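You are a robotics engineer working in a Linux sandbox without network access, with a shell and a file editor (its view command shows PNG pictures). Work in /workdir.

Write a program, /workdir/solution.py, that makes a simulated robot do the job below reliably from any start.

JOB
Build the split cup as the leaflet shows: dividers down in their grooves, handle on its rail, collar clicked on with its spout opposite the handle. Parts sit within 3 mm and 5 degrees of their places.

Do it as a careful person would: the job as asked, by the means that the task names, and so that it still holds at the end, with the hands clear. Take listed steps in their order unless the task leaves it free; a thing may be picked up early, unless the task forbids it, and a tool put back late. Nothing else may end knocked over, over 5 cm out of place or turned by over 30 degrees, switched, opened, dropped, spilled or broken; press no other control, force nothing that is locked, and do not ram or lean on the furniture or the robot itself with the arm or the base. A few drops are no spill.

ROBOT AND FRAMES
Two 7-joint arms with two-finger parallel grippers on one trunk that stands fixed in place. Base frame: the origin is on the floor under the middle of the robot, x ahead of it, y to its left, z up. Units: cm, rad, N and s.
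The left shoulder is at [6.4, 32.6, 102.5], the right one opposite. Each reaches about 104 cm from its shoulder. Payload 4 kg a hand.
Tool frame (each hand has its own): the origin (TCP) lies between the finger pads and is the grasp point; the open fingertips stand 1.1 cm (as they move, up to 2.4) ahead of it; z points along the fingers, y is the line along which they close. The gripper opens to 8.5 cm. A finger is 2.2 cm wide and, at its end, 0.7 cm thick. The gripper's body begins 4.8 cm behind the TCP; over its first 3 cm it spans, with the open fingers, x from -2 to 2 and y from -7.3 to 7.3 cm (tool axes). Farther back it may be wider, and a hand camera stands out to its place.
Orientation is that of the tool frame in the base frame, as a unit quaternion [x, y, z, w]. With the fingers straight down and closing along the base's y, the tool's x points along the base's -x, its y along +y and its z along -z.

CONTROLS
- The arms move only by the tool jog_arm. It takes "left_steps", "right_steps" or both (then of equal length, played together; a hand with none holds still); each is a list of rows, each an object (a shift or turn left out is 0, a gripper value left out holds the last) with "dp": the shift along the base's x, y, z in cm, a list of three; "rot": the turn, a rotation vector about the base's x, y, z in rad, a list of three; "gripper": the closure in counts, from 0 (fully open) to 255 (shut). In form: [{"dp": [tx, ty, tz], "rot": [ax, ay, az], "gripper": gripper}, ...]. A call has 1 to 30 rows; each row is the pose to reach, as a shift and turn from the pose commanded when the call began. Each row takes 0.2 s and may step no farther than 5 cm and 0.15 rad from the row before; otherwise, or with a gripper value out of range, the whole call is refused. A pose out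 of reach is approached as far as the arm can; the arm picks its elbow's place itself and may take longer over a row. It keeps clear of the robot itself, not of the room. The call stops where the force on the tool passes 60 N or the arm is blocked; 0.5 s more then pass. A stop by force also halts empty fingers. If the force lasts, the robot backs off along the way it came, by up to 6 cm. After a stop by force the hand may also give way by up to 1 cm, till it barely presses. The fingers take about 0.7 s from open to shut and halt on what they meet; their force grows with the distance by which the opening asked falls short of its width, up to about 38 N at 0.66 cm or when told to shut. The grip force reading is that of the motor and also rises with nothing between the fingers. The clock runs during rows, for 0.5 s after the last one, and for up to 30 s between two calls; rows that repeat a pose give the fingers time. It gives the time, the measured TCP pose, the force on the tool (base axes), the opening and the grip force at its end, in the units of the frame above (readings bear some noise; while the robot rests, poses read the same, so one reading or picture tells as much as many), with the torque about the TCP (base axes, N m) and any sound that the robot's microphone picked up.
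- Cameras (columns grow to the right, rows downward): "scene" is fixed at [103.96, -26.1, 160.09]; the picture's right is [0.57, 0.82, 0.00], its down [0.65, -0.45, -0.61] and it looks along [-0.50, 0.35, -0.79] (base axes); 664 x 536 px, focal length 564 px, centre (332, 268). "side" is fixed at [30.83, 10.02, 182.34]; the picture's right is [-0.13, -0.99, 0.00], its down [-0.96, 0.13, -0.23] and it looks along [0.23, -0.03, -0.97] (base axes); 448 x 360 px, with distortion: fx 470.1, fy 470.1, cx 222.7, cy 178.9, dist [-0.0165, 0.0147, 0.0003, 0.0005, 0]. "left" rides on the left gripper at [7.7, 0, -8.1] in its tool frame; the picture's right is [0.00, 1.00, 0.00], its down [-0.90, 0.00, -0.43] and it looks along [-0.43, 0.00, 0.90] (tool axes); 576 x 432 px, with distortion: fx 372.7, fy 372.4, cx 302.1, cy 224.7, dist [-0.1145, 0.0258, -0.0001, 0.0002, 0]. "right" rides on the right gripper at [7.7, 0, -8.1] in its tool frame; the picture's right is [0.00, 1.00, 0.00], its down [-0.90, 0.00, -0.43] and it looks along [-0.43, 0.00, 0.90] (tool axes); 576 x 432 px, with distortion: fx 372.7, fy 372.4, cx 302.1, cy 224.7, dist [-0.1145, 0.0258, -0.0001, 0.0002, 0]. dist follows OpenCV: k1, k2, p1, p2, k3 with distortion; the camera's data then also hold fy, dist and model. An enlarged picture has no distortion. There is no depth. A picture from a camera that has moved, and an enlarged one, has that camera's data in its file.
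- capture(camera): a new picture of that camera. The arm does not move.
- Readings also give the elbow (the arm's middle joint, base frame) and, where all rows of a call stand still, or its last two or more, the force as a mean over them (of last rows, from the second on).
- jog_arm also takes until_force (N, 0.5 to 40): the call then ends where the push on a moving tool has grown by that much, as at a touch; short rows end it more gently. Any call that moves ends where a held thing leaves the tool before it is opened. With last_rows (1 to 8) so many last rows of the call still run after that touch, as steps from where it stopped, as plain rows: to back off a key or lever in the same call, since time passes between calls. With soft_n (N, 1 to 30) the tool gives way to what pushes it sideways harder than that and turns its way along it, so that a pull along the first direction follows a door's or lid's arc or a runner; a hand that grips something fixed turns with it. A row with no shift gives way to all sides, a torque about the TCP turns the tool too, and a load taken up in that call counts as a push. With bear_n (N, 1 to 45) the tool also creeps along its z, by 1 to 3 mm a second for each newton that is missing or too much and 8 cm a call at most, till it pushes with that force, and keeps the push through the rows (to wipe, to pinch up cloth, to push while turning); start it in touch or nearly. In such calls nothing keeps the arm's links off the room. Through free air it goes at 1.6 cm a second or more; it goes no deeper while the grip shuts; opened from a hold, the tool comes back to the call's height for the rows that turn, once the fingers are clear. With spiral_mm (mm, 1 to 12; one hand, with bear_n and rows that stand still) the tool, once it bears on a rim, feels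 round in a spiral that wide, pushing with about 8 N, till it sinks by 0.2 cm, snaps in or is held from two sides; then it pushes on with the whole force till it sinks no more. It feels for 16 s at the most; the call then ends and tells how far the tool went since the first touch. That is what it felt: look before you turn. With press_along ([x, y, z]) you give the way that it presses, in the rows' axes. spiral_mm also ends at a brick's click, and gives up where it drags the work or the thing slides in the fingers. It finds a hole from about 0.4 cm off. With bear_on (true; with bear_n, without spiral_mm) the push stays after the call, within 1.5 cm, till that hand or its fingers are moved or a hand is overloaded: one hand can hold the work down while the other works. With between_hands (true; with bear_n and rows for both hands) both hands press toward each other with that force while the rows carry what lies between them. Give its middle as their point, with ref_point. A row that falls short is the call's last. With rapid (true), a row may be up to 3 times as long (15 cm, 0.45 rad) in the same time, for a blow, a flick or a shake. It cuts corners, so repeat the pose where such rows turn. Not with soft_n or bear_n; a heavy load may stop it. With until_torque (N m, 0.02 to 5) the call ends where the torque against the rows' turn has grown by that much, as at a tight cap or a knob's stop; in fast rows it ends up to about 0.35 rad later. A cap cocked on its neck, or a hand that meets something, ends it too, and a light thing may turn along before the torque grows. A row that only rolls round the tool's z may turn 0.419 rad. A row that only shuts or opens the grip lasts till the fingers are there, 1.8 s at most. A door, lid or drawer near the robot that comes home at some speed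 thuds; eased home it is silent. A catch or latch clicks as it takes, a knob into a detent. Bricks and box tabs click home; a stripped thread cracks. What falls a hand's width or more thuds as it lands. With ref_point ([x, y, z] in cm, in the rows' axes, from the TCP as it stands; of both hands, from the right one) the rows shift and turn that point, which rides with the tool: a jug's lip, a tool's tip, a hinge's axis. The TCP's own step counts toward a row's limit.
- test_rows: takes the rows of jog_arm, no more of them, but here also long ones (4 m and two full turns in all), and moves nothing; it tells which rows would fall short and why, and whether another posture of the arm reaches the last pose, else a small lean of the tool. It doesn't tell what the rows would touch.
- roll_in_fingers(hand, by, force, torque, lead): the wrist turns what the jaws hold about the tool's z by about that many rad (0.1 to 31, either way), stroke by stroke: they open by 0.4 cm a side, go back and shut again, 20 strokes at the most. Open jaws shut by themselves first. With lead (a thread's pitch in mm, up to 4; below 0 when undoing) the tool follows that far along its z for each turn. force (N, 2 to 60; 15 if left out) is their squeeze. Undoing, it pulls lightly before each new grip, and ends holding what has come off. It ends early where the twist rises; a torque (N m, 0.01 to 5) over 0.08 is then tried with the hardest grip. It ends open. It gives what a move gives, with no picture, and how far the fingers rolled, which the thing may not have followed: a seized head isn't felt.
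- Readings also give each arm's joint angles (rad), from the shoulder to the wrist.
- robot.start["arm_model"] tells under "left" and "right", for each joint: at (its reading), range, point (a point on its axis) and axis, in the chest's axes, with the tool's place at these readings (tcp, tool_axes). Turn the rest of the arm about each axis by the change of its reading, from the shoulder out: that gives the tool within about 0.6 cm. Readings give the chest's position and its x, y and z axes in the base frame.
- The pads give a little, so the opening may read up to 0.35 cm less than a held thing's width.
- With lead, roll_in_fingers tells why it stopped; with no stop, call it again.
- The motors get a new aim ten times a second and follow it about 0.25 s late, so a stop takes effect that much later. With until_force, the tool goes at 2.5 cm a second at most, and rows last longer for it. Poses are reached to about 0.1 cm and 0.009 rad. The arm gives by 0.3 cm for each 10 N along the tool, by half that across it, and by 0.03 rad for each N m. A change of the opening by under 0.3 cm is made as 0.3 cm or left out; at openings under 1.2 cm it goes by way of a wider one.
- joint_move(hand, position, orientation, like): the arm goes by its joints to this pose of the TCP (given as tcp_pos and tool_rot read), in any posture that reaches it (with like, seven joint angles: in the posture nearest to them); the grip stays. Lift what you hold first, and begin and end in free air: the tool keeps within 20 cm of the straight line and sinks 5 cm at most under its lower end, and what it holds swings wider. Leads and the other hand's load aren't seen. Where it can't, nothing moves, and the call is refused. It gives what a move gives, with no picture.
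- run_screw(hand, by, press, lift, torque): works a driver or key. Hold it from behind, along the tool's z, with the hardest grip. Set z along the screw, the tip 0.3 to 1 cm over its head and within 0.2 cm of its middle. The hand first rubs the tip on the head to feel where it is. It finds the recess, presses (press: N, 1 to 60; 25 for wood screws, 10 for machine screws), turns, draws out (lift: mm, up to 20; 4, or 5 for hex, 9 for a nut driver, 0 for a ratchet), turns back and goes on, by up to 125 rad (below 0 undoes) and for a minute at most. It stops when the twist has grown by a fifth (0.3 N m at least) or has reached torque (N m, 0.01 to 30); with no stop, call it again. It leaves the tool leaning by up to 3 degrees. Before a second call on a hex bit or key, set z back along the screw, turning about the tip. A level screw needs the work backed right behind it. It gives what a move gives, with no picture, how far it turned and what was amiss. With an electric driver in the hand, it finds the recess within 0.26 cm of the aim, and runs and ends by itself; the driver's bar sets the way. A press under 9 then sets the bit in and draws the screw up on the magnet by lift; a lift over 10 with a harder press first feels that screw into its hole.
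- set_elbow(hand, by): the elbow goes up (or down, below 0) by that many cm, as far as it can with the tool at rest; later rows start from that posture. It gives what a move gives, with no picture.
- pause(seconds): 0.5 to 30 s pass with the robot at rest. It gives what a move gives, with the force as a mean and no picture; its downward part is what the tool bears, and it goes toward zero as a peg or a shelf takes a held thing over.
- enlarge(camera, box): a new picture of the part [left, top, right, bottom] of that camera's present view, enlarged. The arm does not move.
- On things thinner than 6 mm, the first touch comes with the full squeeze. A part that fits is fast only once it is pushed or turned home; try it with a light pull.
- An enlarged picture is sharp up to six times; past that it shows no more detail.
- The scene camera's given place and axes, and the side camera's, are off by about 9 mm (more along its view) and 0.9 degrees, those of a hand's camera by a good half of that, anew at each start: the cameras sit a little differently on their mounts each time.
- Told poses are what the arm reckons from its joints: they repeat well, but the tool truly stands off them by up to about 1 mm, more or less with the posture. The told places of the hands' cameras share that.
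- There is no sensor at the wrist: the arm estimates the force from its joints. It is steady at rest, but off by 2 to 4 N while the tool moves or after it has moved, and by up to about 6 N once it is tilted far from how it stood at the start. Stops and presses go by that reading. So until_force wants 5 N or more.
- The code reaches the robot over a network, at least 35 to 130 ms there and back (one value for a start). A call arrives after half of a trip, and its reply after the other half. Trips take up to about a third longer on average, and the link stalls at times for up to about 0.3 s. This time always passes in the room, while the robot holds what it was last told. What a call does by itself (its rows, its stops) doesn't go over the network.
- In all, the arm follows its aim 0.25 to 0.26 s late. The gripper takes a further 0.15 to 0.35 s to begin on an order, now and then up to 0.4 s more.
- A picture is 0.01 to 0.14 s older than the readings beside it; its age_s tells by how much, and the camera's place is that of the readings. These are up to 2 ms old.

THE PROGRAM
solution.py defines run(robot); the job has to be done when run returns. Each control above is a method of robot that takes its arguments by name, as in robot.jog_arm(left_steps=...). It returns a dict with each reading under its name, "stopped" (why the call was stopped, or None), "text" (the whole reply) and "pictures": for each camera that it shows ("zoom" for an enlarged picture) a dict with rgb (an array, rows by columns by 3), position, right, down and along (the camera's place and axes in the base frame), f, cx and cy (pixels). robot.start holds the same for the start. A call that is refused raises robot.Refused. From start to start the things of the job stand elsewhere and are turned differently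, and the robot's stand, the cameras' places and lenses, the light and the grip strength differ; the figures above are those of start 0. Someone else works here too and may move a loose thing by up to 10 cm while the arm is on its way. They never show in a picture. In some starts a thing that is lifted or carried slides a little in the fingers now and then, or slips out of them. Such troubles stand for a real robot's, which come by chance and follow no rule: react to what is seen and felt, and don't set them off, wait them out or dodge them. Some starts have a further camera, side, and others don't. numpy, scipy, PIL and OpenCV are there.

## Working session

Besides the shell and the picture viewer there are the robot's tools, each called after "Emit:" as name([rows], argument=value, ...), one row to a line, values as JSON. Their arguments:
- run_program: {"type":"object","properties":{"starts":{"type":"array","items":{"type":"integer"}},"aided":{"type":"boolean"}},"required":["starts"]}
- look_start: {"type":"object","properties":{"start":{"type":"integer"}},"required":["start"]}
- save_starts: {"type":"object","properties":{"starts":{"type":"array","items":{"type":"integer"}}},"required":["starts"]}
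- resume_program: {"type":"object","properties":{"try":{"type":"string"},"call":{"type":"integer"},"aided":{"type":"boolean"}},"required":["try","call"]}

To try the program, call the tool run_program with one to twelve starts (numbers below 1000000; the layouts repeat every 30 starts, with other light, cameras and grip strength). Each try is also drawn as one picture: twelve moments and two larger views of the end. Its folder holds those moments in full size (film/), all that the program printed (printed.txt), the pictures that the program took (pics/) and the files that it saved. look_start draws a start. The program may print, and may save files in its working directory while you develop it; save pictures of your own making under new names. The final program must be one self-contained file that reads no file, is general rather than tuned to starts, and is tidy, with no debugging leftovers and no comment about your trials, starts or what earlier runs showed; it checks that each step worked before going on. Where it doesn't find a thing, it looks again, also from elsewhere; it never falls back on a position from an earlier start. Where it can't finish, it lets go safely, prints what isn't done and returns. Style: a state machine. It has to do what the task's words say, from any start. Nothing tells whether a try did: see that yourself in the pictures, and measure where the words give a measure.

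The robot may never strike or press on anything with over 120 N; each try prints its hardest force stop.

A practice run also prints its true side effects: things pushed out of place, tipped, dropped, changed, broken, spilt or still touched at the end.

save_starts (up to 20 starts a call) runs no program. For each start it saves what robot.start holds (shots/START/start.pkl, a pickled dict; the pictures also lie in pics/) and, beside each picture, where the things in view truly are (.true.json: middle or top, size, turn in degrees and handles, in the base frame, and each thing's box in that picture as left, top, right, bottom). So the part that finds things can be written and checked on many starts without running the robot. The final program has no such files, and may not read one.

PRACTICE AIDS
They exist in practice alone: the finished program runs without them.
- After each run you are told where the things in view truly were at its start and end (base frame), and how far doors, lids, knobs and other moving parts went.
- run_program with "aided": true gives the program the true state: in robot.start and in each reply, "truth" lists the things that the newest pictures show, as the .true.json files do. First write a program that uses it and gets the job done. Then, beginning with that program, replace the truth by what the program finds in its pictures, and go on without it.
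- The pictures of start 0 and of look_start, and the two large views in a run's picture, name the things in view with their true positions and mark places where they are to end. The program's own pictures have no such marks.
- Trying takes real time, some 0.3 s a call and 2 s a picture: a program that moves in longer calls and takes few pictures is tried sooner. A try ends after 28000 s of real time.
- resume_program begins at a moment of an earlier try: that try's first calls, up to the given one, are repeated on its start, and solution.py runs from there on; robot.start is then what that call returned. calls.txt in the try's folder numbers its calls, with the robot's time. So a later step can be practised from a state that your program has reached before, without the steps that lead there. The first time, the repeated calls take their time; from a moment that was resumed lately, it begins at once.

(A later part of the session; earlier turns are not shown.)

```bash
cd /workdir && cat src/g_things.py src/f_arm.py
```

```text
# ---------------------------------------------------------------- the things of the job

@dataclass(eq=False)
class Grasp:
    """A tool pose in a thing's frame; `held` is that pose once the fingers have squared it."""

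    frame: np.ndarray
    held: np.ndarray
    width: float
    opening: float
    cost: float


def grasps_at(point, closing, approach, width, opening, depth, pitches, leans=(0,), cost=0.0):
    """Grasps whose fingertips go `depth` past the point, pitched about the closing line."""
    result = []
    for flip, pitch, lean in itertools.product((1, -1), pitches, leans):
        y, z = flip * np.array(closing, float), np.array(approach, float)
        pad = pose(point, rotvec(np.c_[np.cross(y, z), y, z]))
        tool = spin(y=rad(pitch)) @ shift(z=depth - fingertip(width))
        result.append(Grasp(pad @ spin(x=rad(lean)) @ tool, pad @ tool, width, opening,
                            cost + (pitch / 20) ** 2 + (lean / 4) ** 2))
    return result


@dataclass(eq=False)
class Thing:
    name: str
    tint: str
    shape: Shape
    grasps: list
    seat: np.ndarray = None  # its place in the cup's frame; the cup's own is on the table
    entry: float = 0.0  # how far above its seat it first meets the cup
    standoff: float = 0.0  # how far it keeps off the cup's wall on the way there
    drop: float = 0.0  # how far above its seat the fingers have to let go of it
    twins: tuple = (np.eye(4),)  # the turns that leave it looking the same
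    lies: tuple = (np.eye(4),)  # the ways in which it can rest, standing first
    pinches: list = ()  # grasps that lift it when it has fallen over, to hand it to the other hand
    end_pinches: list = ()  # grasps that only move it out of a tight spot
    touches: list = ()  # poses of the fingertips on it, to slide it along the table
    frame: np.ndarray = None  # where it was last seen
    missed: np.ndarray = None  # where it was last looked for in vain
    seated: bool = False

    def __post_init__(self):
        corners = self.shape.corners()
        self.model = [Edges(self.shape)]
        self.middle = (corners.min(0) + corners.max(0)) / 2
        self.box = np.array(list(itertools.product(*zip(corners.min(0), corners.max(0)))))
        self.outline = self.shape.points[::max(1, len(self.shape.points) // 60)]

    @property
    def centre(self):
        return apply(self.frame, self.middle)

    def resting(self, turned, z):
        """The pose, turned like this, that is centred on the origin and rests at height z."""
        x, y, _ = apply(turned, self.middle)
        return shift(-x, -y, z - apply(turned, self.shape.corners())[:, 2].min()) @ turned

    def turn_between(self, a, b):
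        return min(np.linalg.norm(rotvec(inverse(a) @ b @ twin)) for twin in self.twins)


def make_cup():
    grasps = []
    for angle in (90, 75, 105, -90, -75, -105):
        out = toward(rad(angle))
        wall = out * (CUP_INNER + CUP_OUTER) / 2 + UP * (CUP_HEIGHT - 1)
        grasps += grasps_at(wall, out, -UP, 0.4, 1.5, 1.3, (0, 12, -12, 24, -24),
                            cost=abs(abs(angle) - 90) / 30)
    return Thing("cup", "white", cup_shape(), grasps)


def flat_pinches(x, z, closing, width, pitches, rolls=(0,), cost=0.0):
    """Grasps over two opposite edges of a lying divider, centred on this point of its face."""
    pinches = []
    for face, pitch, roll in itertools.product((1, -1), pitches, rolls):
        axes, span = spin(z=rad(roll))[:3, :3], width * math.cos(rad(roll))
        point = (x, face * (DIVIDER_HALF + FINGER_HALF * math.sin(rad(abs(pitch)))), z)
        pinches += grasps_at(point, axes @ closing, -face * axes[:, 1], span, min(span + 0.9, OPEN),
                             width / 2 * math.sin(rad(abs(roll))), (pitch,),
                             cost=cost + (abs(pitch) + abs(roll)) / 5)
    return pinches


def tab_grasps():
    """Grasps over the tab's faces or edges; in a tight spot, only its very end is taken."""
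    tab, thickness, across = UP * (DIVIDER_HEIGHT - 1.1), 2 * DIVIDER_HALF, 2 * TAB_HALF
    grasps = grasps_at(tab, (0, 1, 0), -UP, thickness, 2.0, 1.2, (0, 10, -10, 20, -20))
    grasps += grasps_at(tab, (1, 0, 0), -UP, across, 4.2, 1.1, (0, 8, -8, 16, -16, 24, -24), cost=1.5)
    for aside in (0, 0.7, -0.7):
        grasps += grasps_at(tab + (1.5 * aside, 0, 0), (0, 1, 0), -UP, thickness, 1.4, 0.3,
                            (0, 20, -20, 40, -40), (0, 10, -10), cost=4 + abs(aside))
        grasps += grasps_at(tab + (0, aside, 0), (1, 0, 0), -UP, across, 3.5, 0.3,
                            (0, 16, -16, 32, -32, 45, -45), (0, 10, -10), cost=5 + abs(aside))
    return grasps


def side_pinches(width):
    """Grasps of a fallen divider that leave its tab free for the other hand."""
    pinches = []
    for z, cost in ((3.5, 0), (1.8, 0.6), (5.2, 0.6)):
        pinches += flat_pinches(0, z, (1, 0, 0), width, (0, 10, -10, 20, -20, 30, -30), cost=cost)
        pinches += flat_pinches(0, z, (1, 0, 0), width, (0, 15, -15), (20, -20), cost)
        for k in (1, -1):
            pinches += grasps_at((k * (width / 2 - 1.1), 0, z), (0, 1, 0), (-k, 0, 0), 2 * DIVIDER_HALF,
                                 2.0, 0.0, (0, 15, -15, 30, -30), (0, 15, -15), cost)
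    return [pinch for pinch in pinches if apply(pinch.frame, HAND_CAMERA)[2] < DIVIDER_HEIGHT + 2]


def end_pinches(width):
    """Grasps of a fallen divider from its foot to a shoulder, or over its tab's edges."""
    pinches = flat_pinches(0, DIVIDER_HEIGHT - 1.1, (1, 0, 0), 2 * TAB_HALF, (0, 15, -15, 30, -30), cost=2)
    for k in (1, -1):
        pinches += flat_pinches(k * (TAB_HALF + FINGER_HALF + 0.25), DIVIDER_SHOULDER / 2, UP,
                                DIVIDER_SHOULDER, (0, 10, -10, 20, -20))
    return [pinch for pinch in pinches if abs(pinch.frame[0, 3]) < width / 2 - 0.3]


def face_touches():
    """Both fingertips, a little apart, on the face of a lying divider."""
    touches = []
    for face, z, turn, pitch in itertools.product((1, -1), (2, 4, 6), range(0, 180, 30), (0, 20, -20, 40, -40)):
        point = (0, face * (DIVIDER_HALF + FINGER_HALF * math.sin(rad(abs(pitch))) + 0.1), z)
        touches += grasps_at(point, spin(y=rad(turn))[:3, 0], (0, -face, 0), 2.0, 2.0, 0, (pitch,),
                             cost=abs(z - 4) / 2)
    return touches


def make_divider(colour, side):
    width = DIVIDER_WIDTHS[colour]
    lies = [spin(x=rad(tilt)) for tilt in (0, 90, 25, 50, 72, 108)]
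    lies += [spin(x=rad(90)) @ spin(z=rad(roll)) for roll in (20, -20, 55, -55)]
    lies += [spin(y=rad(turn)) for turn in (25, 55, 90)]
    return Thing(f"{colour} divider", colour, divider_shape(colour), tab_grasps(),
                 seat=shift(y=side * GROOVES[colour], z=CUP_FLOOR), entry=CUP_HEIGHT - CUP_FLOOR,
                 twins=(np.eye(4), spin(z=math.pi)), lies=tuple(lies),
                 pinches=side_pinches(width), end_pinches=end_pinches(width), touches=face_touches())


def make_handle():
    grasps = grasps_at((2.3, 0, 3.9), (0, 1, 0), -UP, 1.6, 3.4, 1.3,
                       (0, 10, -10, 20, -20, 30, -30, 45, -45), (0, 5, -5, 10, -10))
    grasps += grasps_at((1.65, 0, 3.8), (1, 0, 0), -UP, 4.2, 6.0, 1.0, (0, 15, -15, 30, -30), cost=1)
    grasps += grasps_at((0.1, 0, 4.2), (0, 1, 0), -UP, 2.08, 3.6, 0.8, (45, -45), cost=2)
    for side, slant in itertools.product((1, -1), (25, 35, 45, 55, 65)):
        approach = np.array([0, -side * math.sin(rad(slant)), -math.cos(rad(slant))])
        grasps += grasps_at((1.65, 0, 3.0) - approach * 0.9, (1, 0, 0), approach, 4.2, 5.6, 0.6, (0,),
                            cost=2 + abs(slant - 45) / 20)
    pitches, leans, ends = (0, 15, -15, 30, -30), (0, 10, -10, 20, -20), []
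    for k in (1, -1):
        for x, z, closing, width in ((1.65, 2.5, (1, 0, 0), 4.2), (1.65, 2.5, UP, 4.9), (3.35, 2.5, (1, 0, 0), 0.9),
                                     (0.05, 2.5, (1, 0, 0), 1.0)):
            ends += grasps_at((x, -0.35 * k, z), closing, (0, k, 0), width, width + 1.0, 0.4, pitches, leans)
        ends += grasps_at((1.65 - 1.4 * k, 0, 2.5), (0, 1, 0), (k, 0, 0), 1.84 + 0.24 * k, 3.4, 0.8, pitches, leans)
    over = shift(z=HANDLE_HEIGHT) @ spin(x=math.pi)
    return Thing("handle", "purple", handle_shape(), grasps, seat=shift(RAIL_X, 0, RAIL_FOOT),
                 entry=RAIL_TOP - RAIL_FOOT, standoff=0.3, twins=(np.eye(4), over),
                 lies=(np.eye(4), spin(x=rad(90)), spin(y=rad(90)), spin(y=rad(-90))), end_pinches=ends)


def make_collar():
    grasps = []
    for angle in (180, 160, 200, 140, 220, 120, 240, 60, 300):
        out = toward(rad(angle))
        for pitch in (0, 10, -10, 20, -20):
            point = out * 4.4 + UP * (1.4 + FINGER_HALF * math.sin(rad(abs(pitch))))
            grasps += grasps_at(point, out, -UP, 0.9, 2.2, 0.8, (pitch,), cost=abs(angle - 180) / 60)
    return Thing("collar", "grey", collar_shape(), grasps, entry=COLLAR_SKIRT, drop=0.55,
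                 seat=shift(z=CUP_HEIGHT - COLLAR_SKIRT) @ spin(z=math.pi))


def collar_presses(angle):
    """Poses of the shut hand, leaning outward, with its tips on the collar's wall at this angle."""
    touch = toward(angle) * COLLAR_OUTER + UP * COLLAR_HEIGHT
    return [(tool_down(touch, angle + math.pi, rad(lean)) @ spin(x=rad(tilt))
             @ shift(y=-0.65 * np.sign(tilt), z=-fingertip(SHUT)), ((lean - 18) / 10) ** 2 + (tilt / 15) ** 2)
            for lean in (13, 18, 25) for tilt in (0, 10, -10, 20, -20, 30, -30)]
# ---------------------------------------------------------------- the arms

UPPER_ARM, FOREARM, WRIST_TO_TCP = 42.08, 31.44, 30.95
REACH, LEAST_BEND, MOST_BEND, MOST_ROLL = 72.8, 0.28, 1.95, 2.85
OPEN, SHUT, FINGER_HALF = 8.52, 0.0, 1.1
BACK_OFF = 4.0


class Setback(Exception):
    """A step did not work out; the state machine looks again and tries anew."""


class NoWay(Setback):
    """No clear route leads to where an arm should go."""


class Link:
    """The robot and its latest readings."""

    def __init__(self, robot):
        self.robot = robot
        self.readings = robot.start
        self.snapped = False

    def call(self, control, **arguments):
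        try:
            reply = getattr(self.robot, control)(**arguments)
        except self.robot.Refused as refusal:
            raise Setback(f"{control} was refused: {refusal}") from refusal
        if "t" in reply:
            self.readings = reply
        self.snapped |= any(line.startswith("heard") and ("snap" in line or "click" in line)
                            for line in reply["text"].splitlines())
        return reply


class Arm:
    def __init__(self, link, name):
        self.link, self.name = link, name
        start = link.robot.start
        self.side = 1 if name == "left" else -1
        self.shoulder = np.add(start["chest position"], start["arm_model"][name]["point"][1])
        self.mount = Mount()
        self.lens = start["pictures"][name]
        self.tool_to_camera = inverse(self.frame) @ View(self.lens, self.mount).told
        self.aim = self.frame  # the pose last commanded
        self.load = self.grasp = self.in_hand = self.least_gap = self.taken_from = None

    def reading(self, key):
        return np.array(self.link.readings[f"{self.name}_{key}"], float)

    @property
    def frame(self):
        return pose(self.reading("tcp_pos"), Rotation.from_quat(self.reading("tool_rot")).as_rotvec())

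    @property
    def gap(self):
        return float(self.reading("finger_gap"))

    def bearing(self, point):
        return heading_of(point - self.shoulder)

    def limbs(self, frame):
        """Elbow, at its highest, and wrist at a tool pose."""
        wrist = apply(frame, (0, 0, -WRIST_TO_TCP))
        stretch, line = np.linalg.norm(wrist - self.shoulder), unit(wrist - self.shoulder)
        along = min((UPPER_ARM ** 2 - FOREARM ** 2 + stretch ** 2) / (2 * stretch), UPPER_ARM - 0.01)
        across = unit(UP - line * line[2]) * math.sqrt(UPPER_ARM ** 2 - along ** 2)
        return self.shoulder + line * along + across, wrist

    def hand_at(self, frames, gap=None):
        """Spheres that cover the hand, and points on its load, at all these tool poses."""
        spheres = hand_spheres(self.gap if gap is None else gap)
        if self.load:
            outline = apply(self.in_hand, self.load.outline)
            spheres = np.vstack([spheres, np.c_[outline, np.zeros(len(outline))]])
        return np.concatenate([np.c_[apply(frame, spheres[:, :3]), spheres[:, 3]] for frame in frames])

    def limb_spheres(self, elbow, wrist):
        points = np.vstack([np.linspace(self.shoulder, elbow, 7), np.linspace(elbow, wrist, 7)])
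        return np.c_[points, np.full(len(points), 6.0)]

    def posture(self, frame):
        """Wrist's distance from the shoulder, its bend and its roll (0 in mid-range) at a pose."""
        elbow, wrist = self.limbs(frame)
        forearm = unit(wrist - elbow) @ frame[:3, :3]
        return np.linalg.norm(wrist - self.shoulder), math.acos(forearm[2]), -heading_of(forearm)

    def strain(self, frame):
        """0 for an easy pose, rising to 1 at the arm's limits and beyond 1 past them."""
        stretch, bend, roll = self.posture(frame)
        return max(0.0, 1 + (stretch - REACH) / 4, 1 + (28 - stretch) / 4,
                   1 + (LEAST_BEND - bend) / 0.25, 1 + (bend - MOST_BEND) / 0.25,
                   1 + (abs(roll) - MOST_ROLL) / 0.4)

    def within_reach(self, frame):
        """The pose, drawn level toward the shoulder as far as the arm needs."""
        *level, rise = apply(frame, (0, 0, -WRIST_TO_TCP)) - self.shoulder
        excess = math.hypot(*level) - math.sqrt(max(0, (REACH - 0.5) ** 2 - rise ** 2))
        return pose(-max(0, excess) * toward(heading_of(level))) @ frame

    def legs(self, waypoints, pace):
        """The poses of each leg of a route, the hand twisting the way round that the wrist allows."""
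        legs, start, roll = [], self.aim, self.side * self.reading("joint angles")[6]
        roll += wrap(self.posture(start)[2] - roll)
        for target in waypoints:
            ways = []
            for turns in (0, 1, -1):
                poses = straight(start, target, pace, turns)
                rolls = np.unwrap([self.posture(frame)[2] for frame in [start] + poses])
                ways.append((poses, roll + rolls[-1] - rolls[0]))
            poses, roll = min(ways, key=lambda way: max(abs(way[1]), math.pi))
            legs.append(poses)
            start = target
        return legs

    def rows(self, poses):
        rows, last = [], np.zeros(3)
        for frame in poses:
            turn = rotvec(frame @ inverse(self.aim))
            last = min((turn + 2 * math.pi * k * unit(turn) for k in (0, -1, 1)),
                       key=lambda same: np.linalg.norm(same - last))
            rows.append({"dp": (frame[:3, 3] - self.aim[:3, 3]).tolist(), "rot": last.tolist()})
        return {f"{self.name}_steps": rows}

    def can_follow(self, legs):
        """Whether all poses are in reach without the wrist passing through its straight posture."""
        if not legs:
            return True
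        stretches, bends, _ = zip(*map(self.posture, sum(legs, [self.aim])))
        if min(bends) < min(LEAST_BEND, bends[0], bends[-1]) - 0.05 or max(stretches) > REACH + 1.5:
            return False
        poses = [frame for leg in legs for frame in leg[::-5][::-1]]
        return "every row is in reach" in self.link.call("test_rows", **self.rows(poses[-30:]))["text"]

    def follow(self, poses, **options):
        """Runs the poses as rows. Returns whether the arm was stopped on the way."""
        for first in range(0, len(poses), 20):
            chunk = poses[first:first + 20]
            reply = self.link.call("jog_arm", **self.rows(chunk), **options)
            distance, angle = apart(self.frame, chunk[-1])
            cut_short = reply["stopped"] or "out of reach" in reply["text"]
            adrift = not options and (distance > 0.17 or angle > 0.014)
            self.aim = self.frame if cut_short or adrift else chunk[-1]
            self.check_load(reply["stopped"] or "")
            if cut_short:
                return bool(reply["stopped"])
        return False

    def check_load(self, stop):
        if self.load:
            self.load.frame = self.frame @ self.in_hand
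            if self.gap < self.least_gap or "left the tool" in stop:
                lost, self.load = self.load, None
                raise Setback(f"the {lost.name} has slipped out of the fingers")

    def go(self, poses):
        """Runs the poses through free air and makes sure that the tool is at the last one."""
        target = poses[-1]
        stopped = self.follow(poses)
        if not stopped and self.aim is not target and apart(self.frame, target)[0] < 1.5:
            stopped = self.follow(straight(self.aim, target, 1.0))
        distance, angle = apart(self.frame, target)
        if stopped or distance > 0.5 or angle > 0.04:
            raise Setback(f"the {self.name} arm did not get to {target[:3, 3].round()}")

    def move(self, target, pace=4.0):
        self.go(straight(self.aim, target, pace))

    def feel(self, target, force, pace=0.5):
        """Moves until the push has grown by `force`. Returns whether it met something."""
        return self.follow(straight(self.aim, target, pace), until_force=force)

    def raise_elbow(self):
        sag = self.limbs(self.frame)[0][2] - self.reading("elbow")[2]
        if sag > 3:
            self.link.call("set_elbow", hand=self.name, by=float(sag))

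    def unfold(self):
        position, orientation = [40, 24 * self.side, 110], [0, 1, 0, 0]
        self.link.call("joint_move", hand=self.name, position=position, orientation=orientation,
                       like=[0.2 * self.side, 0.3, -0.2, 1.4, 0.1, 1.45, 2.6])
        self.aim = tool_down(position, 0)

    def grip(self, gap):
        counts = round(np.interp(gap, (0, 0.56, 1.85, 5.24, OPEN), (255, 240, 200, 100, 0)))
        self.link.call("jog_arm", **{f"{self.name}_steps": [{"gripper": counts}] * 3})

    def back_off(self):
        self.move(self.within_reach(self.aim @ shift(z=-BACK_OFF)), pace=1.5)

    def release(self):
        self.load = None
        self.grip(self.gap + 1.0)
        self.back_off()

    def box_round(self, points):
        """The part of the camera's view, in its pixels, that holds these points."""
        local = apply(inverse(self.frame @ self.tool_to_camera @ self.mount.error), points)
        flat = np.clip(local[:, :2] / np.maximum(local[:, 2:], 1.0), -1, 1)
        squared = (flat ** 2).sum(1, keepdims=True)
        k1, k2 = self.lens.get("dist", (0, 0))[:2]
        pixels = self.lens["f"] * flat * (1 + k1 * squared + k2 * squared ** 2)
        pixels += (self.lens["cx"], self.lens["cy"])
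        full = np.array(self.lens["rgb"].shape[1::-1], float)
        low, high = np.clip(pixels.min(0), 0, full), np.clip(pixels.max(0), 0, full)
        size = full * np.clip(((high - low) / full).max(), 1 / 6, 1)
        corner = np.clip((low + high - size) / 2, 0, full - size)
        return [int(v) for v in (*corner, *(corner + size))]

    def picture(self, points=None):
        """An enlarged picture of these points, or of the whole view."""
        height, width = self.lens["rgb"].shape[:2]
        box = [0, 0, width, height] if points is None else self.box_round(points)
        return self.link.call("enlarge", camera=self.name, box=box)["pictures"]["zoom"]
```

```bash
cd /workdir && cat src/h_bench.py
```

```text
# ---------------------------------------------------------------- the bench: what stands where

BOARD_THICKNESS, LEAFLET_HEIGHT = 0.9, 29.0
SLOT_TOP, SLOT_HALF, LIFT = 3.3, (2.7, 1.4), 5.2
SAFE_DEPTH = 12.5  # how far from the table's edge a falling part stays on the table
TABLE_HEIGHTS = range(68, 85)
SEATED_SPREAD = (0.1, 0.1, 0.1, 1e-4, 1e-4, 0.02)
SIGHT = np.array([-math.sin(rad(21)), 0.0, math.cos(rad(21))])


class Bench:
    """The table and all on it, and moves and viewpoints that keep clear of them."""

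    def __init__(self, link):
        self.link = link
        self.arms = [Arm(link, "left"), Arm(link, "right")]
        self.cup, self.handle, self.collar = make_cup(), make_handle(), make_collar()
        self.dividers = [make_divider(colour, side) for colour in GROOVES for side in (1, -1)]
        self.parts = self.dividers + [self.handle, self.collar]
        self.table = max(TABLE_HEIGHTS)
        self.edge = self.leaflet = self.grid = self.wood = None
        self.slots = []  # the poses of the blocks in which the dividers stand at first

    def other(self, arm):
        return self.arms[arm is self.arms[0]]

    def bodies(self, but=()):
        things = [t for t in [self.cup] + self.parts if t.frame is not None and t not in but]
        return [(thing.shape, thing.frame) for thing in things]

    def is_over_cup(self, point):
        return math.dist(point[:2], self.cup.frame[:2, 3]) < CUP_OUTER + 1

    def set_cup(self, frame):
        self.cup.frame = frame
        for part in self.parts:
            if part.seated:
                part.frame = frame @ part.seat

    def cup_model(self, *groups):
        """These groups of the cup's edges, each for itself, and the parts that sit on it."""
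        return ([Edges(self.cup.shape, (group,)) for group in groups]
                + [Edges(part.shape, (BODY,), part.seat) for part in self.parts if part.seated])

    def fit_cup(self, views, guess, groups, spread, spans, **options):
        """Fits the cup, with the parts that sit on it, and keeps the result as its pose."""
        self.set_cup(guess)
        self.block(views, self.bodies())
        frame, agreement = fit(self.cup_model(*groups), views, guess, spread, spans, **options)
        self.set_cup(frame)
        self.block(views, self.bodies())
        return frame, agreement

    def shows_seated(self, views, part):
        """Whether the pictures show the part in its place on the cup."""
        seat = self.cup.frame @ part.seat
        frame, agreement = fit(part.model, views, seat, SEATED_SPREAD, (0.3, 0.15, 0.1))
        telling = [Edges(part.shape, (SPOUT,))] if part is self.collar else part.model
        agreement = min(agreement, agreement_at(telling, views, frame))
        note("check", part.name, round(agreement, 2), mdesc(inverse(seat) @ frame), off(part, frame))
        aside, above = np.split((inverse(seat) @ frame)[:3, 3], [2])
        return (agreement > 0.5 and np.linalg.norm(aside) < 0.25 and abs(above[0]) < 0.3
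                and apart(seat, frame)[1] < rad(3))

    def floor(self, points):
        """The height of the table, or of a board or slot block on it, under each point."""
        if self.wood is None:
            return self.table + BOARD_THICKNESS
        cells = np.round((points[:, :2] - self.grid.low) / self.grid.cell).astype(int)
        cells = np.clip(cells, 0, self.grid.size - 1)
        heights = BOARD_THICKNESS * self.wood[cells[:, 0], cells[:, 1]]
        for slot in self.slots:
            heights[(np.abs(apply(inverse(slot), points)[:, :2]) < SLOT_HALF).all(1)] = SLOT_TOP
        return self.table + heights

    def room(self, points, but=()):
        """How far each point is from the leaflet, what lies behind it, and all things."""
        room = np.full(len(points), np.inf)
        if self.leaflet:
            normal, offset = self.leaflet
            room = np.maximum(points @ normal + offset, points[:, 2] - self.table - LEAFLET_HEIGHT)
        for shape, frame in self.bodies(but):
            local = apply(inverse(frame), points)
            near = np.linalg.norm(local, axis=1) < 24
            if near.any():
                room[near] = np.minimum(room[near], shape.distance(local[near]))
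        return room

    def clearances(self, arm, frames, gap=None, but=()):
        """The least room that the hand and its load have at these poses: to things, and under them."""
        spheres = arm.hand_at(frames, gap)
        points, radii = spheres[:, :3], spheres[:, 3]
        return ((self.room(points, (arm.load, *but)) - radii).min(),
                (points[:, 2] - self.floor(points) - radii).min())

    def clearance(self, arm, frames, gap=None, but=()):
        return min(self.clearances(arm, frames, gap, but))

    def can_slide(self, thing, target):
        """Whether the lying thing gets to the target pose without meeting a thing or a step."""
        def margins(frames):
            points = np.concatenate([apply(frame, thing.outline) for frame in frames])
            return np.array([self.room(points, (thing,)).min(), (points[:, 2] - self.floor(points)).min()])

        middle = pose(thing.centre)
        local = inverse(middle) @ thing.frame
        way = [frame @ local for frame in straight(middle, target @ inverse(local), 1.0)]
        return (margins(way) > np.minimum(margins([thing.frame]) - 0.1, (0.1, -0.4))).all()

    def separation(self, arm, frames, gap=None):
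        """The least room between the arms at these poses: at either hand, and from limb to limb."""
        other = self.other(arm)
        hand = arm.hand_at(frames, gap)
        limbs = np.concatenate([arm.limb_spheres(*arm.limbs(frame)) for frame in frames])
        their_hand = other.hand_at([other.frame])
        their_limbs = other.limb_spheres(other.reading("elbow"), other.limbs(other.frame)[1])
        return (min(room_between(hand, their_hand), room_between(hand, their_limbs),
                    room_between(limbs, their_hand)), room_between(limbs, their_limbs))

    def reach(self, points):
        """How far each point is from the farther shoulder."""
        return cdist(points, [arm.shoulder for arm in self.arms]).max(1)

    def brink(self, points):
        """A penalty for each point from which a falling part might go over the table's edge."""
        return (np.maximum(0, self.edge + SAFE_DEPTH - points[:, 0]) / 2.5) ** 2

    def raised(self, arm, frame, height):
        """The pose, lifted to at least this height over the table and kept within reach."""
        return arm.within_reach(shift(z=max(0, self.table + height - frame[2, 3])) @ frame)

    def low_routes(self, arm, target):
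        """Routes that keep a load low, and away from the table's edge, for most of the way."""
        def risk(route):
            total = 0
            for a, b in itertools.pairwise(route):
                points, (distance, angle) = np.linspace(a[:3, 3], b[:3, 3], 5), apart(a, b)
                weights = 1 + np.maximum(0, points[:, 2] - lower[2, 3]) / 3 + 2 * self.brink(points)
                total += max(distance, 8 * angle) * weights.mean()
            return total

        lower, upper = sorted((arm.aim, target), key=lambda frame: frame[2, 3])
        routes = [[lower, shift(z=over) @ lower, shift(z=over) @ upper, upper] for over in (0, 1, 2)]
        way = lower[:3, 3] - upper[:3, 3]
        for lane, turn, distance, over in itertools.product(
                (0, 4.2, -4.2), (0, 25, -25, 50, -50), (8, 11, 14), (0, 3)):
            beside = toward(heading_of(way) + rad(turn)) * min(distance, np.linalg.norm(way[:2]))
            top, foot = pose(beside + UP * over) @ upper, pose(beside + UP * way[2]) @ upper
            along = [lower, shift(x=lane) @ lower, pose(foot[:3, 3], rotvec(lower))]
            routes += [[*along, *turned, top, shift(z=over) @ upper, upper] for turned in ([foot], [])]
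        nearest = min(self.edge + 3, lower[0, 3], upper[0, 3])
        routes = [route for route in routes if all(frame[0, 3] >= nearest for frame in route)]
        return [route[1:] if upper is target else route[-2::-1] for route in sorted(routes, key=risk)]

    def high_routes(self, arm, target):
        """Routes that lead over all things, the lowest first."""
        ends = (arm.aim, target)
        for height in (16, 20, 26, 32)[not arm.load:]:
            high = [self.raised(arm, frame, height) for frame in ends]
            yield [*high, target]
            upright = [arm.within_reach(tool_down(frame[:3, 3], heading_of(-frame[:3, 0]))) for frame in high]
            yield [high[0], *upright, high[1], target]
        for drawn in (0.8, 0.6):
            between = (arm.aim[:3, 3] + target[:3, 3]) / 2
            between = arm.shoulder + (between - arm.shoulder) * drawn
            between[2] = self.table + 30
            turns = [tool_down(between, heading_of(-frame[:3, 0])) for frame in ends]
            yield [self.raised(arm, arm.aim, 26), *turns, self.raised(arm, target, 26), target]

    def find_way(self, arm, target):
        """The legs of the first route that is clear and in reach, or None."""
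        def margins(frames):
            return np.array([*self.clearances(arm, frames), self.separation(arm, frames)[0]])

        def clear(routes):
            for route in routes:
                route = [b for a, b in itertools.pairwise([arm.aim, *route]) if max(apart(a, b)) > 0.01]
                if all((margins(leg) > needed).all() for leg in arm.legs(route, pace=1.5)):
                    yield route

        needed = np.minimum(margins([arm.frame]) - 0.2,
                            np.clip(margins([target]) - 0.2, (-0.2, -0.2, 0.5), (2, 2.5, 3)))
        low = clear(self.low_routes(arm, target) if arm.load else [[target]])
        for route in itertools.chain(itertools.islice(low, 12), clear(self.high_routes(arm, target))):
            legs = arm.legs(route, pace=2.0 if arm.load else 4.0)
            if arm.can_follow(legs):
                note("route", arm.load and [(f[:3, 3] - (self.edge, 0, self.table)).round(1).tolist() for f in [arm.aim] + route])
                return legs
        return None

    def travel(self, arm, target):
        arm.raise_elbow()
        legs = self.find_way(arm, target)
        if legs is None and not arm.load and self.is_parked(self.other(arm)):
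            note("untangle", arm.name, arm.reading("joint angles"))
            self.lift_clear(arm, 32)
            if self.clearance(arm, [arm.frame]) > 10:
                arm.unfold()
                legs = self.find_way(arm, target)
        if legs is None:
            raise NoWay(f"no clear way for the {arm.name} arm to {target[:3, 3].round()}")
        for leg in legs:
            arm.go(leg)

    def lift_clear(self, arm, height):
        """Takes the hand straight up out of the work, to this height over the table."""
        if arm.aim[2, 3] < self.table + height:
            arm.follow(straight(arm.aim, self.raised(arm, arm.aim, height), 1.5))

    def lift_both(self, height):
        """Moves both hands up, or down, together. Returns whether they were stopped."""
        targets = [shift(z=height) @ arm.aim for arm in self.arms]
        left, right = (arm.rows([target]) for arm, target in zip(self.arms, targets))
        stopped = self.link.call("jog_arm", **left, **right, until_force=30)["stopped"]
        for arm, target in zip(self.arms, targets):
            arm.aim = arm.frame if stopped else target
        return bool(stopped)

    def lift_height(self, thing, frame):
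        """How far the thing has to rise from this pose to come free of a slot or the cup."""
        if thing is self.cup:
            return 1.5
        local = apply(inverse(self.cup.frame) @ frame, thing.outline)
        on_cup = np.hypot(local[:, 0], local[:, 1]).min() < RAIL_X
        return max(LIFT, on_cup * (CUP_HEIGHT + 1 - local[:, 2].min()))

    def holding_over(self, arm, frame):
        """The tool pose at which the load hangs just free over this pose."""
        return shift(z=self.lift_height(arm.load, frame)) @ frame @ inverse(arm.in_hand)

    def parking(self, arm):
        """Where the arm waits: out at its side, or with a load over the place it came from."""
        if arm.load:
            return self.holding_over(arm, arm.taken_from)
        return tool_down((36, 46 * arm.side, 108), rad(70) * arm.side)

    def is_parked(self, arm):
        return apart(arm.aim, self.parking(arm))[0] < 1

    def park(self, arm):
        if not self.is_parked(arm):
            height = self.holding_over(arm, arm.load.frame)[2, 3] - self.table if arm.load else 17
            self.lift_clear(arm, min(height, 22))
            self.travel(arm, self.parking(arm))

    def make_way(self, arm):
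        """Parks the other arm; if this one bars its way out, this one goes first."""
        other = self.other(arm)
        if not self.is_parked(other) and self.find_way(other, self.parking(other)) is None:
            with contextlib.suppress(Setback):
                self.park(arm)
        self.park(other)

    def withdraw(self):
        """Parks both arms, the one that is deeper in the work last."""
        deeper = min(self.arms, key=lambda arm: self.clearance(arm, [arm.frame]))
        self.make_way(deeper)
        self.park(deeper)

    def viewpoints(self, arm, points, heading, pitch, distance, but):
        """Clear tool poses, the nearest to the wish first, from which the camera sees the points."""
        other, middle = self.other(arm), points.mean(0)
        bodies = self.bodies(but) + [(hand_shape(other.gap), other.frame)]
        wishes = itertools.product(range(-180, 180, 15), range(-40, 41, 10), (0, 4, 8, 14, -4))
        for turn, tip, farther in sorted(
                wishes, key=lambda w: (w[0] / 35) ** 2 + (w[1] / 18) ** 2 + (w[2] / 7) ** 2):
            frame = tool_down((0, 0, 0), heading + rad(turn), np.clip(pitch + rad(tip), -0.7, 0.9))
            eye = middle - frame[:3, :3] @ SIGHT * (distance + farther)
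            frame[:3, 3] = eye - frame[:3, :3] @ arm.tool_to_camera[:3, 3]
            if (arm.strain(frame) < 0.8 and self.clearance(arm, [frame]) > 2.5
                    and min(self.separation(arm, [frame])) > 3.5
                    and in_sight(eye, points, bodies).mean() > 0.7):
                yield frame

    def face(self, arm, points, heading, pitch, distance, but):
        """Takes the camera to a view of the points; the things in `but` may hide some of them."""
        for frame in itertools.islice(self.viewpoints(arm, points, heading, pitch, distance, but), 0, 25, 6):
            with contextlib.suppress(NoWay):
                return self.travel(arm, frame)
        raise Setback(f"the {arm.name} camera has no view of {points.mean(0).round()}")

    def view(self, arm, points=None):
        """A picture from where the arm is, of these points or of all in its sight."""
        hands = [(hand_shape(a.gap), a.frame) for a in (arm, self.other(arm))]
        return View(arm.picture(points), arm.mount, hands + self.bodies())

    def block(self, views, bodies):
        """Tells the views which bodies, besides the hands, may hide things."""
        for view in views:
            view.blockers = view.blockers[:2] + bodies

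    def look(self, arm, thing, heading, pitch, distance, margin=1.5):
        """Takes the camera to a view of the thing and returns its picture."""
        points = apply(thing.frame, thing.outline)
        built = [self.cup] + [part for part in self.parts if part.seated]
        self.face(arm, points, heading, pitch, distance, but=[thing] + built * self.is_over_cup(thing.centre))
        return self.view(arm, surround(points, margin))

    def level_spots(self, radius, but=(), on_wood=False):
        """Points with this much level top round them, and how far each is from other things."""
        spots = []
        for area, z in ((~self.wood, 0), (self.wood, BOARD_THICKNESS))[:1 + on_wood]:
            inner = ndimage.distance_transform_edt(np.pad(area, 1))[1:-1, 1:-1] * self.grid.cell
            keep = (inner > radius)[::2, ::2]
            spots.append(np.c_[self.grid.x[::2, ::2][keep], self.grid.y[::2, ::2][keep],
                               np.full(keep.sum(), self.table + z)])
        spots = np.vstack(spots)
        slots = [np.linalg.norm(spots - slot[:3, 3], axis=1) - SLOT_HALF[0] for slot in self.slots]
        return spots, np.min([self.room(spots + UP * 2, but), *slots], 0)


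def room_between(a, b):
    """The least gap between two sets of spheres."""
    return (cdist(a[:, :3], b[:, :3]) - a[:, 3:] - b[:, 3]).min()


def surround(points, margin):
    return np.concatenate([points + margin * step for step in np.r_[np.eye(3), -np.eye(3)]])
```

```bash
cd /workdir && cat src/d_fit.py src/e_find.py
```

```text
# ---------------------------------------------------------------- pictures and model fitting

class View:
    """An undistorted picture with its camera's told pose and the bodies that may hide things."""

    def __init__(self, picture, mount, blockers=()):
        axes = np.stack([picture["right"], picture["down"], picture["along"]], 1)
        self.told = pose(picture["position"], rotvec(axes))
        self.rgb = np.asarray(picture["rgb"], np.float32)
        self.f = picture["f"]
        self.centre = np.array([picture["cx"], picture["cy"]]) - 0.5
        self.mount = mount
        self.play = np.zeros(6)
        self.looseness = 1.0
        self.blockers = list(blockers)
        self.layers = {}

    @property
    def camera(self):
        return self.told @ self.mount.error @ pose(self.play[:3], self.play[3:])

    def pixels(self, local):
        return self.centre + self.f * local[..., :2] / np.maximum(local[..., 2:], 0.1)

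    def project(self, points):
        return self.pixels(apply(inverse(self.camera), points))

    def ray(self, pixel):
        return unit(self.camera[:3, :3] @ np.r_[(pixel - self.centre) / self.f, 1.0])

    def inside(self, pixels, margin=3):
        size = np.array(self.rgb.shape[1::-1])
        return ((pixels > margin) & (pixels < size - 1 - margin)).all(-1)

    def layer(self, channel, blur):
        key = (tuple(channel), blur)
        if key not in self.layers:
            self.layers[key] = cv2.GaussianBlur(self.rgb @ channel, (0, 0), blur)
        return self.layers[key]

    def unblocked(self, points, owner):
        return in_sight(self.camera[:3, 3], points, [b for b in self.blockers if b[0] is not owner])


def in_sight(eye, points, bodies):
    """Whether each point is clear of all (shape, frame) bodies as seen from the eye."""
    clear = np.ones(len(points), bool)
    for shape, frame in bodies:
        back = inverse(frame)
        clear &= ~shape.crossed(apply(back, eye), apply(back, points), 0.995)
    return clear


class Mount:
    """How a camera truly sits relative to its told pose, and how it sees white."""

    def __init__(self):
        self.error = np.eye(4)
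        self.white = None


def lookup(image, pixels):
    pixels = pixels.astype(np.float32)
    return cv2.remap(image, pixels[..., 0], pixels[..., 1], cv2.INTER_LINEAR,
                     borderMode=cv2.BORDER_REPLICATE)


class Edges(NamedTuple):
    """The edges of a shape, or some groups of them, and the shape's place in a model."""

    shape: Shape
    groups: tuple = None
    place: np.ndarray = np.eye(4)


def visible_edges(edges, frame, view):
    """Edge samples in sight: their points (model frame), picture normals and whether signed.

    A signed normal points to the darker side, or on an outline away from the thing.
    """
    shape, groups, frame = edges.shape, edges.groups, frame @ edges.place
    local = inverse(view.camera) @ frame
    eye = inverse(local)[:3, 3]
    index = np.arange(len(shape.points))
    if groups is not None:
        index = index[np.isin(shape.groups, groups)]
    points, tangents, radii = shape.points[index], shape.tangents[index], shape.radii[index]
    reach = np.linalg.norm(points - eye, axis=1)
    across = np.cross((points - eye) / reach[:, None], tangents)
    openness = np.linalg.norm(across, axis=1)
    across /= np.maximum(openness, 1e-6)[:, None]
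    keep = (openness > 0.15) & view.inside(view.pixels(apply(local, points)))
    if shape.outline_only:
        plus = shape.crossed(eye, points + across * 0.015, 9)
        keep &= plus != shape.crossed(eye, points - across * 0.015, 9)
        across[plus] *= -1
        points = points + across * radii[:, None]
        keep &= ~shape.crossed(eye, points + across * 0.15, 9)
        signed = np.ones(len(points), bool)
    else:
        side = (across * shape.dark_sides[index]).sum(1)
        across[side < 0] *= -1
        signed = side != 0
        keep &= ~(shape.crossed(eye, points + across * 0.03, 1 - 0.15 / reach)
                  & shape.crossed(eye, points - across * 0.03, 1 - 0.15 / reach))
    keep &= view.unblocked(apply(frame, points), shape)
    points, tangents, across = points[keep], tangents[keep], across[keep]
    here = view.pixels(apply(local, points))
    along = view.pixels(apply(local, points + 0.01 * tangents)) - here
    normals = along[:, ::-1] * [1, -1] / np.linalg.norm(along, axis=1, keepdims=True)
    outward = view.pixels(apply(local, points + 0.01 * across)) - here
    normals *= np.where((normals * outward).sum(1) < 0, -1, 1)[:, None]
    return apply(edges.place, points), normals, signed[keep]


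def edge_profiles(shape, view, pixels, normals, signed, reach, blur):
    """Edge strength at whole-pixel steps from -reach to reach along each normal."""
    steps = np.arange(-reach - 1, reach + 2)[None, :, None]
    line = pixels[:, None] + normals[:, None] * steps
    along = (normals[:, ::-1] * [1, -1])[:, None] * max(1.5, blur)
    image = view.layer(shape.channel, blur)
    values = sum(lookup(image, line + k * along) for k in (-1, 0, 1)) / 3
    fall = (values[:, :-2] - values[:, 2:]) * blur
    return np.where(signed[:, None], np.maximum(fall, 0), np.abs(fall))


class Matches:
    """For each edge sample seen in a view, the strongest picture edges within `span` cm."""

    def __init__(self, edges, frame, view, span):
        self.view, shape = view, edges.shape
        self.points, self.normals, signed = visible_edges(edges, frame, view)
        self.scale = view.f / np.linalg.norm(frame[:3, 3] - view.camera[:3, 3])
        if len(self.points) == 0:
            return
        reach = max(4, round(span * self.scale))
        pixels = view.project(apply(frame, self.points))
        blur = 1.0 if reach < 12 else 1.6
        strength = edge_profiles(shape, view, pixels, self.normals, signed, reach, blur)
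        before, middle, after = strength[:, :-2], strength[:, 1:-1], strength[:, 2:]
        floor = 6.0 if shape.outline_only else 1.5
        peaks = np.where((middle >= before) & (middle > after) & (middle > floor), middle, 0)
        exact = np.arange(1 - reach, reach) + 0.5 * (before - after) / np.minimum(
            before - 2 * middle + after, -1e-6)
        best = np.argsort(-peaks, 1)[:, :3]
        peaks = np.take_along_axis(peaks, best, 1)
        self.targets = (pixels * self.normals).sum(1)[:, None] + np.take_along_axis(exact, best, 1)
        self.targets[peaks == 0] = 1e6
        self.trust = peaks / (peaks[:, :1] + floor)

    def misses(self, local, width):
        """Distance in pixels from each sample to its likeliest edge, and a weight for it."""
        miss = (self.view.pixels(local) * self.normals).sum(1)[:, None] - self.targets
        weight = self.trust / (1 + (miss / width) ** 2) ** 2
        pick = weight.argmax(1)[:, None]
        return np.take_along_axis(miss, pick, 1)[:, 0], np.take_along_axis(weight, pick, 1)[:, 0]


FREE = (3.0, 3.0, 3.0, 0.5, 0.5, 0.5)
UPRIGHT = (3.0, 3.0, 3.0, 1e-4, 1e-4, 0.05)
UNTURNED = (3.0, 3.0, 3.0, 1e-4, 1e-4, 1e-4)
TILTED = (3.0, 3.0, 3.0, 0.3, 0.3, 1e-4)
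FIXED = (0.01, 0.01, 0.01, 1e-4, 1e-4, 1e-4)
TOLD_SPREAD = (0.025, 0.025, 0.025, 5e-4, 5e-4, 5e-4)
MOUNT_SPREAD = (0.5, 0.5, 1.0, 0.008, 0.008, 0.008)
DAMPING = 2000.0


def fit(model, views, guess, spread, spans, pivot=None, mount=None, register=False):
    """Pose of a model (a list of Edges) that lays it on the pictures, and the share that agrees.

    `spread` is how far the pose may differ from the guess, along and about the axes of `pivot`
    (a frame in the model). Each picture's told pose has a little play, which `register` keeps.
    With `mount`, that camera's mounting error is fitted too.
    """
    pivot = np.eye(4) if pivot is None else pivot
    frame, agreement = guess @ pivot, 0.0
    for span in spans:
        slack = np.repeat([30 if mount and span > 0.3 else 1, 1], 3)
        told = [TOLD_SPREAD * slack * view.looseness for view in views]
        firmness = np.concatenate([spread, MOUNT_SPREAD] + told) ** -2.0
        found = [Matches(edges, frame @ inverse(pivot), view, span) for view in views for edges in model]
        for narrowing in (0.7, 0.5, 0.35, 0.25, 0.25):
            drift = inverse(guess @ pivot) @ frame
            error = mount.error if mount else np.eye(4)
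            state = np.concatenate([drift[:3, 3], rotvec(drift), error[:3, 3], rotvec(error)]
                                   + [view.play for view in views])
            matrix, slope = np.diag(firmness), firmness * state
            agreeing = seen = 0
            for match in [match for match in found if len(match.points)]:
                k, points = views.index(match.view), apply(inverse(pivot), match.points)
                to_camera = inverse(match.view.camera) @ frame
                local = apply(to_camera, points)
                miss, weight = match.misses(local, max(1.2, narrowing * span * match.scale))
                agreeing += (np.abs(miss) < max(1.3, 0.04 * match.scale)).sum()
                seen += len(miss)
                by_point = np.c_[match.normals, -(match.normals * local[:, :2]).sum(1) / local[:, 2]]
                by_point *= match.view.f / local[:, 2:]
                by_shift = by_point @ to_camera[:3, :3]
                by_camera = -np.c_[by_point, np.cross(local, by_point)]
                rows = np.zeros((len(miss), len(state)))
                rows[:, :6] = np.c_[by_shift, np.cross(points, by_shift)]
                rows[:, 6:12] = by_camera * (match.view.mount is mount)
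                rows[:, 12 + 6 * k:18 + 6 * k] = by_camera
                matrix += rows.T @ (rows * weight[:, None])
                slope += rows.T @ (miss * weight)
            matrix[range(3, 6), range(3, 6)] += DAMPING
            step = -np.linalg.solve(matrix, slope)
            frame = frame @ pose(step[:3], step[3:6])
            for view, change in zip(views, step[12:].reshape(-1, 6)):
                view.play = view.play + change
            if mount:
                mount.error = mount.error @ pose(step[6:9], step[9:12])
            agreement = agreeing / max(seen, 20 * len(views))
    for view in views:
        if register:
            view.told, view.looseness = view.camera @ inverse(view.mount.error), 0.3
        view.play = np.zeros(6)
    return frame @ inverse(pivot), agreement


def agreement_at(model, views, frame):
    return fit(model, views, frame, FIXED, (0.15,))[1]


def best_fit(fits):
    return max(fits, key=lambda result: result[1])


def edge_score(edges, frame, views, blur):
    """Mean edge strength under those of the edges that are in sight at this pose."""
    values = [np.zeros(10)]
    for view in views:
        points, normals, signed = visible_edges(edges, frame, view)
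        if len(points):
            pixels = view.project(apply(frame, points))
            strength = edge_profiles(edges.shape, view, pixels, normals, signed, 0, blur)
            values.append(np.sqrt(strength[:, 0]))
    return np.concatenate(values).mean()


def best_turn(model, frame, views, blur=2.0):
    """The pose, turned about its own z, at which the model's edges show most strongly."""
    return max((frame @ spin(z=turn) for turn in np.arange(0, 2 * math.pi, rad(1.5))),
               key=lambda turned: sum(edge_score(edges, turned, views, blur) for edges in model))


# ---------------------------------------------------------------- finding things

def tint_mask(view, tint):
    """The pixels of a colour, judged against the white of the table."""
    if "tints" not in view.layers:
        logs = np.log(cv2.GaussianBlur(view.rgb, (0, 0), 0.8) + 4)
        light = logs.mean(2)
        pale = (light > np.percentile(light, 55)) & (np.ptp(logs, axis=2) < 0.35) & (light < 5.5)
        if view.mount.white is None:
            view.mount.white = np.median(logs[pale], 0)
        view.layers["tints"] = logs - view.mount.white
    logs = view.layers["tints"]
    red, blue, light = logs[..., 0] - logs[..., 1], logs[..., 2] - logs[..., 1], logs.mean(2)
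    if tint == "teal":
        mask = (red < -0.33) & (blue > -0.1) & (blue < 0.35)
    elif tint == "pink":
        mask = (red > 0.55) & (blue > 0.1) & (red > blue)
    elif tint == "purple":
        mask = (blue > 0.35) & (blue > red + 0.2) & (red > -0.05)
    elif tint == "grey":
        mask = (blue - red > 0.04) & (np.abs(red + 0.1) < 0.12) & (light < -0.25) & (light > -1.9)
        mask = ndimage.binary_opening(ndimage.binary_closing(mask, iterations=1), iterations=1)
    else:
        mask = (blue - red < -0.3) & (blue < -0.15)
    return mask


def open_pixels(view):
    """The pixels in which the camera's own fingers are not in the way."""
    if "open" not in view.layers:
        mask = np.ones(view.rgb.shape[:2], np.uint8)
        shape, frame = view.blockers[0]
        for corners in shape.solids:
            local = apply(inverse(view.camera) @ frame, corners)
            if local[:, 2].min() > 0.5:
                cv2.fillConvexPoly(mask, cv2.convexHull(view.pixels(local).astype(np.int32)), 0)
        view.layers["open"] = cv2.erode(mask, np.ones((15, 15), np.uint8)).astype(np.float32)
    return view.layers["open"]


class Grid:
    """Square cells over a level area; the first index runs along x."""

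    def __init__(self, low, high, cell):
        self.low, self.cell = np.array(low[:2], float), cell
        self.size = np.ceil((np.array(high[:2]) - self.low) / cell).astype(int) + 1
        self.x, self.y = self.low[:, None, None] + cell * np.indices(self.size)

    def distance(self, point):
        return np.hypot(self.x - point[0], self.y - point[1])

    def warp(self, view, image, z):
        """What the view shows of the level plane at height z; 0 outside the picture."""
        cells = np.array([[0, self.cell, self.low[0]], [self.cell, 0, self.low[1]], [0, 0, z], [0, 0, 1]])
        lens = np.array([[view.f, 0, view.centre[0]], [0, view.f, view.centre[1]], [0, 0, 1]])
        return cv2.warpPerspective(image, lens @ (inverse(view.camera) @ cells)[:3], self.size[::-1],
                                   flags=cv2.INTER_LINEAR | cv2.WARP_INVERSE_MAP)

    def blend(self, views, images, z, doubt):
        """The mean over the views that see each cell, less where few of them do."""
        total = sum(self.warp(v, image * open_pixels(v), z) for v, image in zip(views, images))
        return total / (sum(self.warp(v, open_pixels(v), z) for v in views) + doubt)

    def peak(self, score):
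        index = np.unravel_index(score.argmax(), score.shape)
        return float(score[index]), self.x[index], self.y[index]


def find_leaflet(pairs):
    """The sloping plane of the leaflet's print as (normal toward the robot, offset), or None."""
    sift, points = cv2.SIFT_create(), []
    for pair in pairs:
        (marks_a, codes_a), (marks_b, codes_b) = [
            sift.detectAndCompute(v.rgb.mean(2).astype(np.uint8), open_pixels(v).astype(np.uint8))
            for v in pair]
        if min(len(marks_a), len(marks_b)) < 2:
            continue
        eye_a, eye_b = (view.camera[:3, 3] for view in pair)
        for best, second in cv2.BFMatcher().knnMatch(codes_a, codes_b, k=2):
            rays = np.c_[pair[0].ray(marks_a[best.queryIdx].pt), -pair[1].ray(marks_b[best.trainIdx].pt)]
            depth = np.linalg.lstsq(rays, eye_b - eye_a, rcond=None)[0]
            meets = np.linalg.norm(rays @ depth - (eye_b - eye_a)) < 0.5 and 15 < depth[0] < 100
            if best.distance < 0.8 * second.distance and meets:
                points.append(eye_a + rays[:, 0] * depth[0])
    if len(points) < 25:
        return None
    points, chance, inliers = np.array(points), np.random.default_rng(0), []
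    for a, b, c in points[chance.integers(len(points), size=(3000, 3))]:
        normal = unit(np.cross(b - a, c - a))
        if abs(normal[0]) > 0.6:
            inliers = max(inliers, points[np.abs((points - a) @ normal) < 0.7], key=len)
    if len(inliers) < 25:
        return None
    middle = inliers.mean(0)
    normal = np.linalg.svd(inliers - middle, full_matrices=False)[2][2]
    normal *= -np.sign(normal[0])
    return normal, -normal @ middle


def find_rim(views, grid, heights):
    """Score and middle of the likeliest sharp ring of the cup's size that is darker inside."""
    reach = round((CUP_INNER + 1.5) / grid.cell)
    offsets = np.indices((2 * reach + 1,) * 2) - reach
    radii = np.maximum(np.hypot(*offsets), 1)
    sharp, soft = (np.exp(-0.5 * ((radii * grid.cell - CUP_INNER) / w) ** 2) for w in (0.15, 0.6))
    kernels = (offsets / radii * (sharp / sharp.sum() - 0.8 * soft / soft.sum())).astype(np.float32)
    greys = [np.log(cv2.GaussianBlur(view.rgb.mean(2), (0, 0), 0.7) + 4) for view in views]
    found = []
    for z in heights:
        total = seen = 0
        for view, grey in zip(views, greys):
            valid = ndimage.minimum_filter(grid.warp(view, open_pixels(view), z), 3)
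            slope = np.array(np.gradient(grid.warp(view, grey, z)))
            slope *= valid / (np.hypot(*slope) + 0.05)
            score = sum(cv2.filter2D(s, -1, kernel) for s, kernel in zip(slope, kernels))
            total, seen = total + ndimage.maximum_filter(score, 5), seen + valid
        value, x, y = grid.peak(cv2.blur(total, (3, 3)) / (cv2.blur(seen, (reach, reach)) + 1))
        found.append((value, np.array([x, y, z])))
    return max(found, key=lambda entry: entry[0])


def centre_on_rim(view, cup):
    """Gives the view the play that lays the rim which it shows on the rim of the cup's pose."""
    rim = apply(cup, UP * CUP_HEIGHT)
    _, seen = find_rim([view], Grid(rim - 8, rim + 8, 0.15), rim[2] + np.arange(-2, 2.1, 0.5))
    view.play[:3] = (rim - seen) @ view.camera[:3, :3]


def find_table_edge(views, grid, z):
    """The x of the long line where the picture turns lighter toward the things."""
    slopes = []
    for view in views:
        valid = ndimage.minimum_filter(grid.warp(view, open_pixels(view), z), 5) > 0.99
        slope = np.gradient(grid.warp(view, np.log(view.rgb[..., 2] + 4), z), axis=0)
        slopes.append(np.percentile(np.where(valid, slope, 0), 40, axis=1))
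    strength = np.sum(np.maximum(slopes, 0), 0)
    return grid.x[np.flatnonzero(strength > 0.35 * strength.max())[-1], 0]


def fill_boards(wood):
    """The mask with each large patch filled to the rectangle round it and the rest left out."""
    filled = np.zeros(wood.shape, np.uint8)
    patches, count = ndimage.label(ndimage.binary_opening(wood, iterations=2))
    for label in range(1, count + 1):
        cells = np.argwhere(patches == label)[:, ::-1].astype(np.int32)
        if len(cells) > 150:
            cv2.fillConvexPoly(filled, cv2.boxPoints(cv2.minAreaRect(cells)).round().astype(np.int32), 1)
    return filled > 0


def search(shape, tint, rests, views, grid, likely=1.0):
    """Resting poses, best first with their scores, at which the shape's edges meet colour borders.

    `rests` are the ways of lying about the grid's origin; each is tried at every turn and cell.
    Standing upright counts as a little likelier than the others, and `likely` weighs the cells.
    """
    middle = np.r_[grid.x.mean(), grid.y.mean(), rests[0][2, 3]]
    nearness = []
    for view in views:
        mask = tint_mask(view, tint)
        border = mask & ~ndimage.binary_erosion(mask, border_value=1)
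        width = 1.3 * grid.cell * view.f / np.linalg.norm(middle - view.camera[:3, 3])
        distance = cv2.distanceTransform((~border).astype(np.uint8), cv2.DIST_L2, 3)
        nearness.append(1 / (1 + (np.minimum(distance, 500) / width) ** 2))
    points = shape.points[::max(1, len(shape.points) // 80)]
    pad, levels, found = math.ceil(np.linalg.norm(points, axis=1).max() / grid.cell) + 1, {}, []
    wide = Grid(grid.low - pad * grid.cell, grid.low + (grid.size + pad) * grid.cell, grid.cell)
    for rest, turn in itertools.product(rests, np.arange(0, 2 * math.pi, rad(10))):
        frame, score = spin(z=turn) @ rest, np.zeros(grid.size, np.float32)
        for x, y, z in np.round(apply(frame, points) / grid.cell).astype(int) + (pad, pad, 0):
            if z not in levels:
                levels[z] = wide.blend(views, nearness, z * grid.cell, doubt=0.5)
            score += levels[z][x:x + grid.size[0], y:y + grid.size[1]]
        value, x, y = grid.peak(score * likely / len(points))
        found.append((value if rest[2, 2] > 0.99 else 0.92 * value, shift(x, y) @ frame))
    return sorted(found, key=lambda entry: -entry[0])
```

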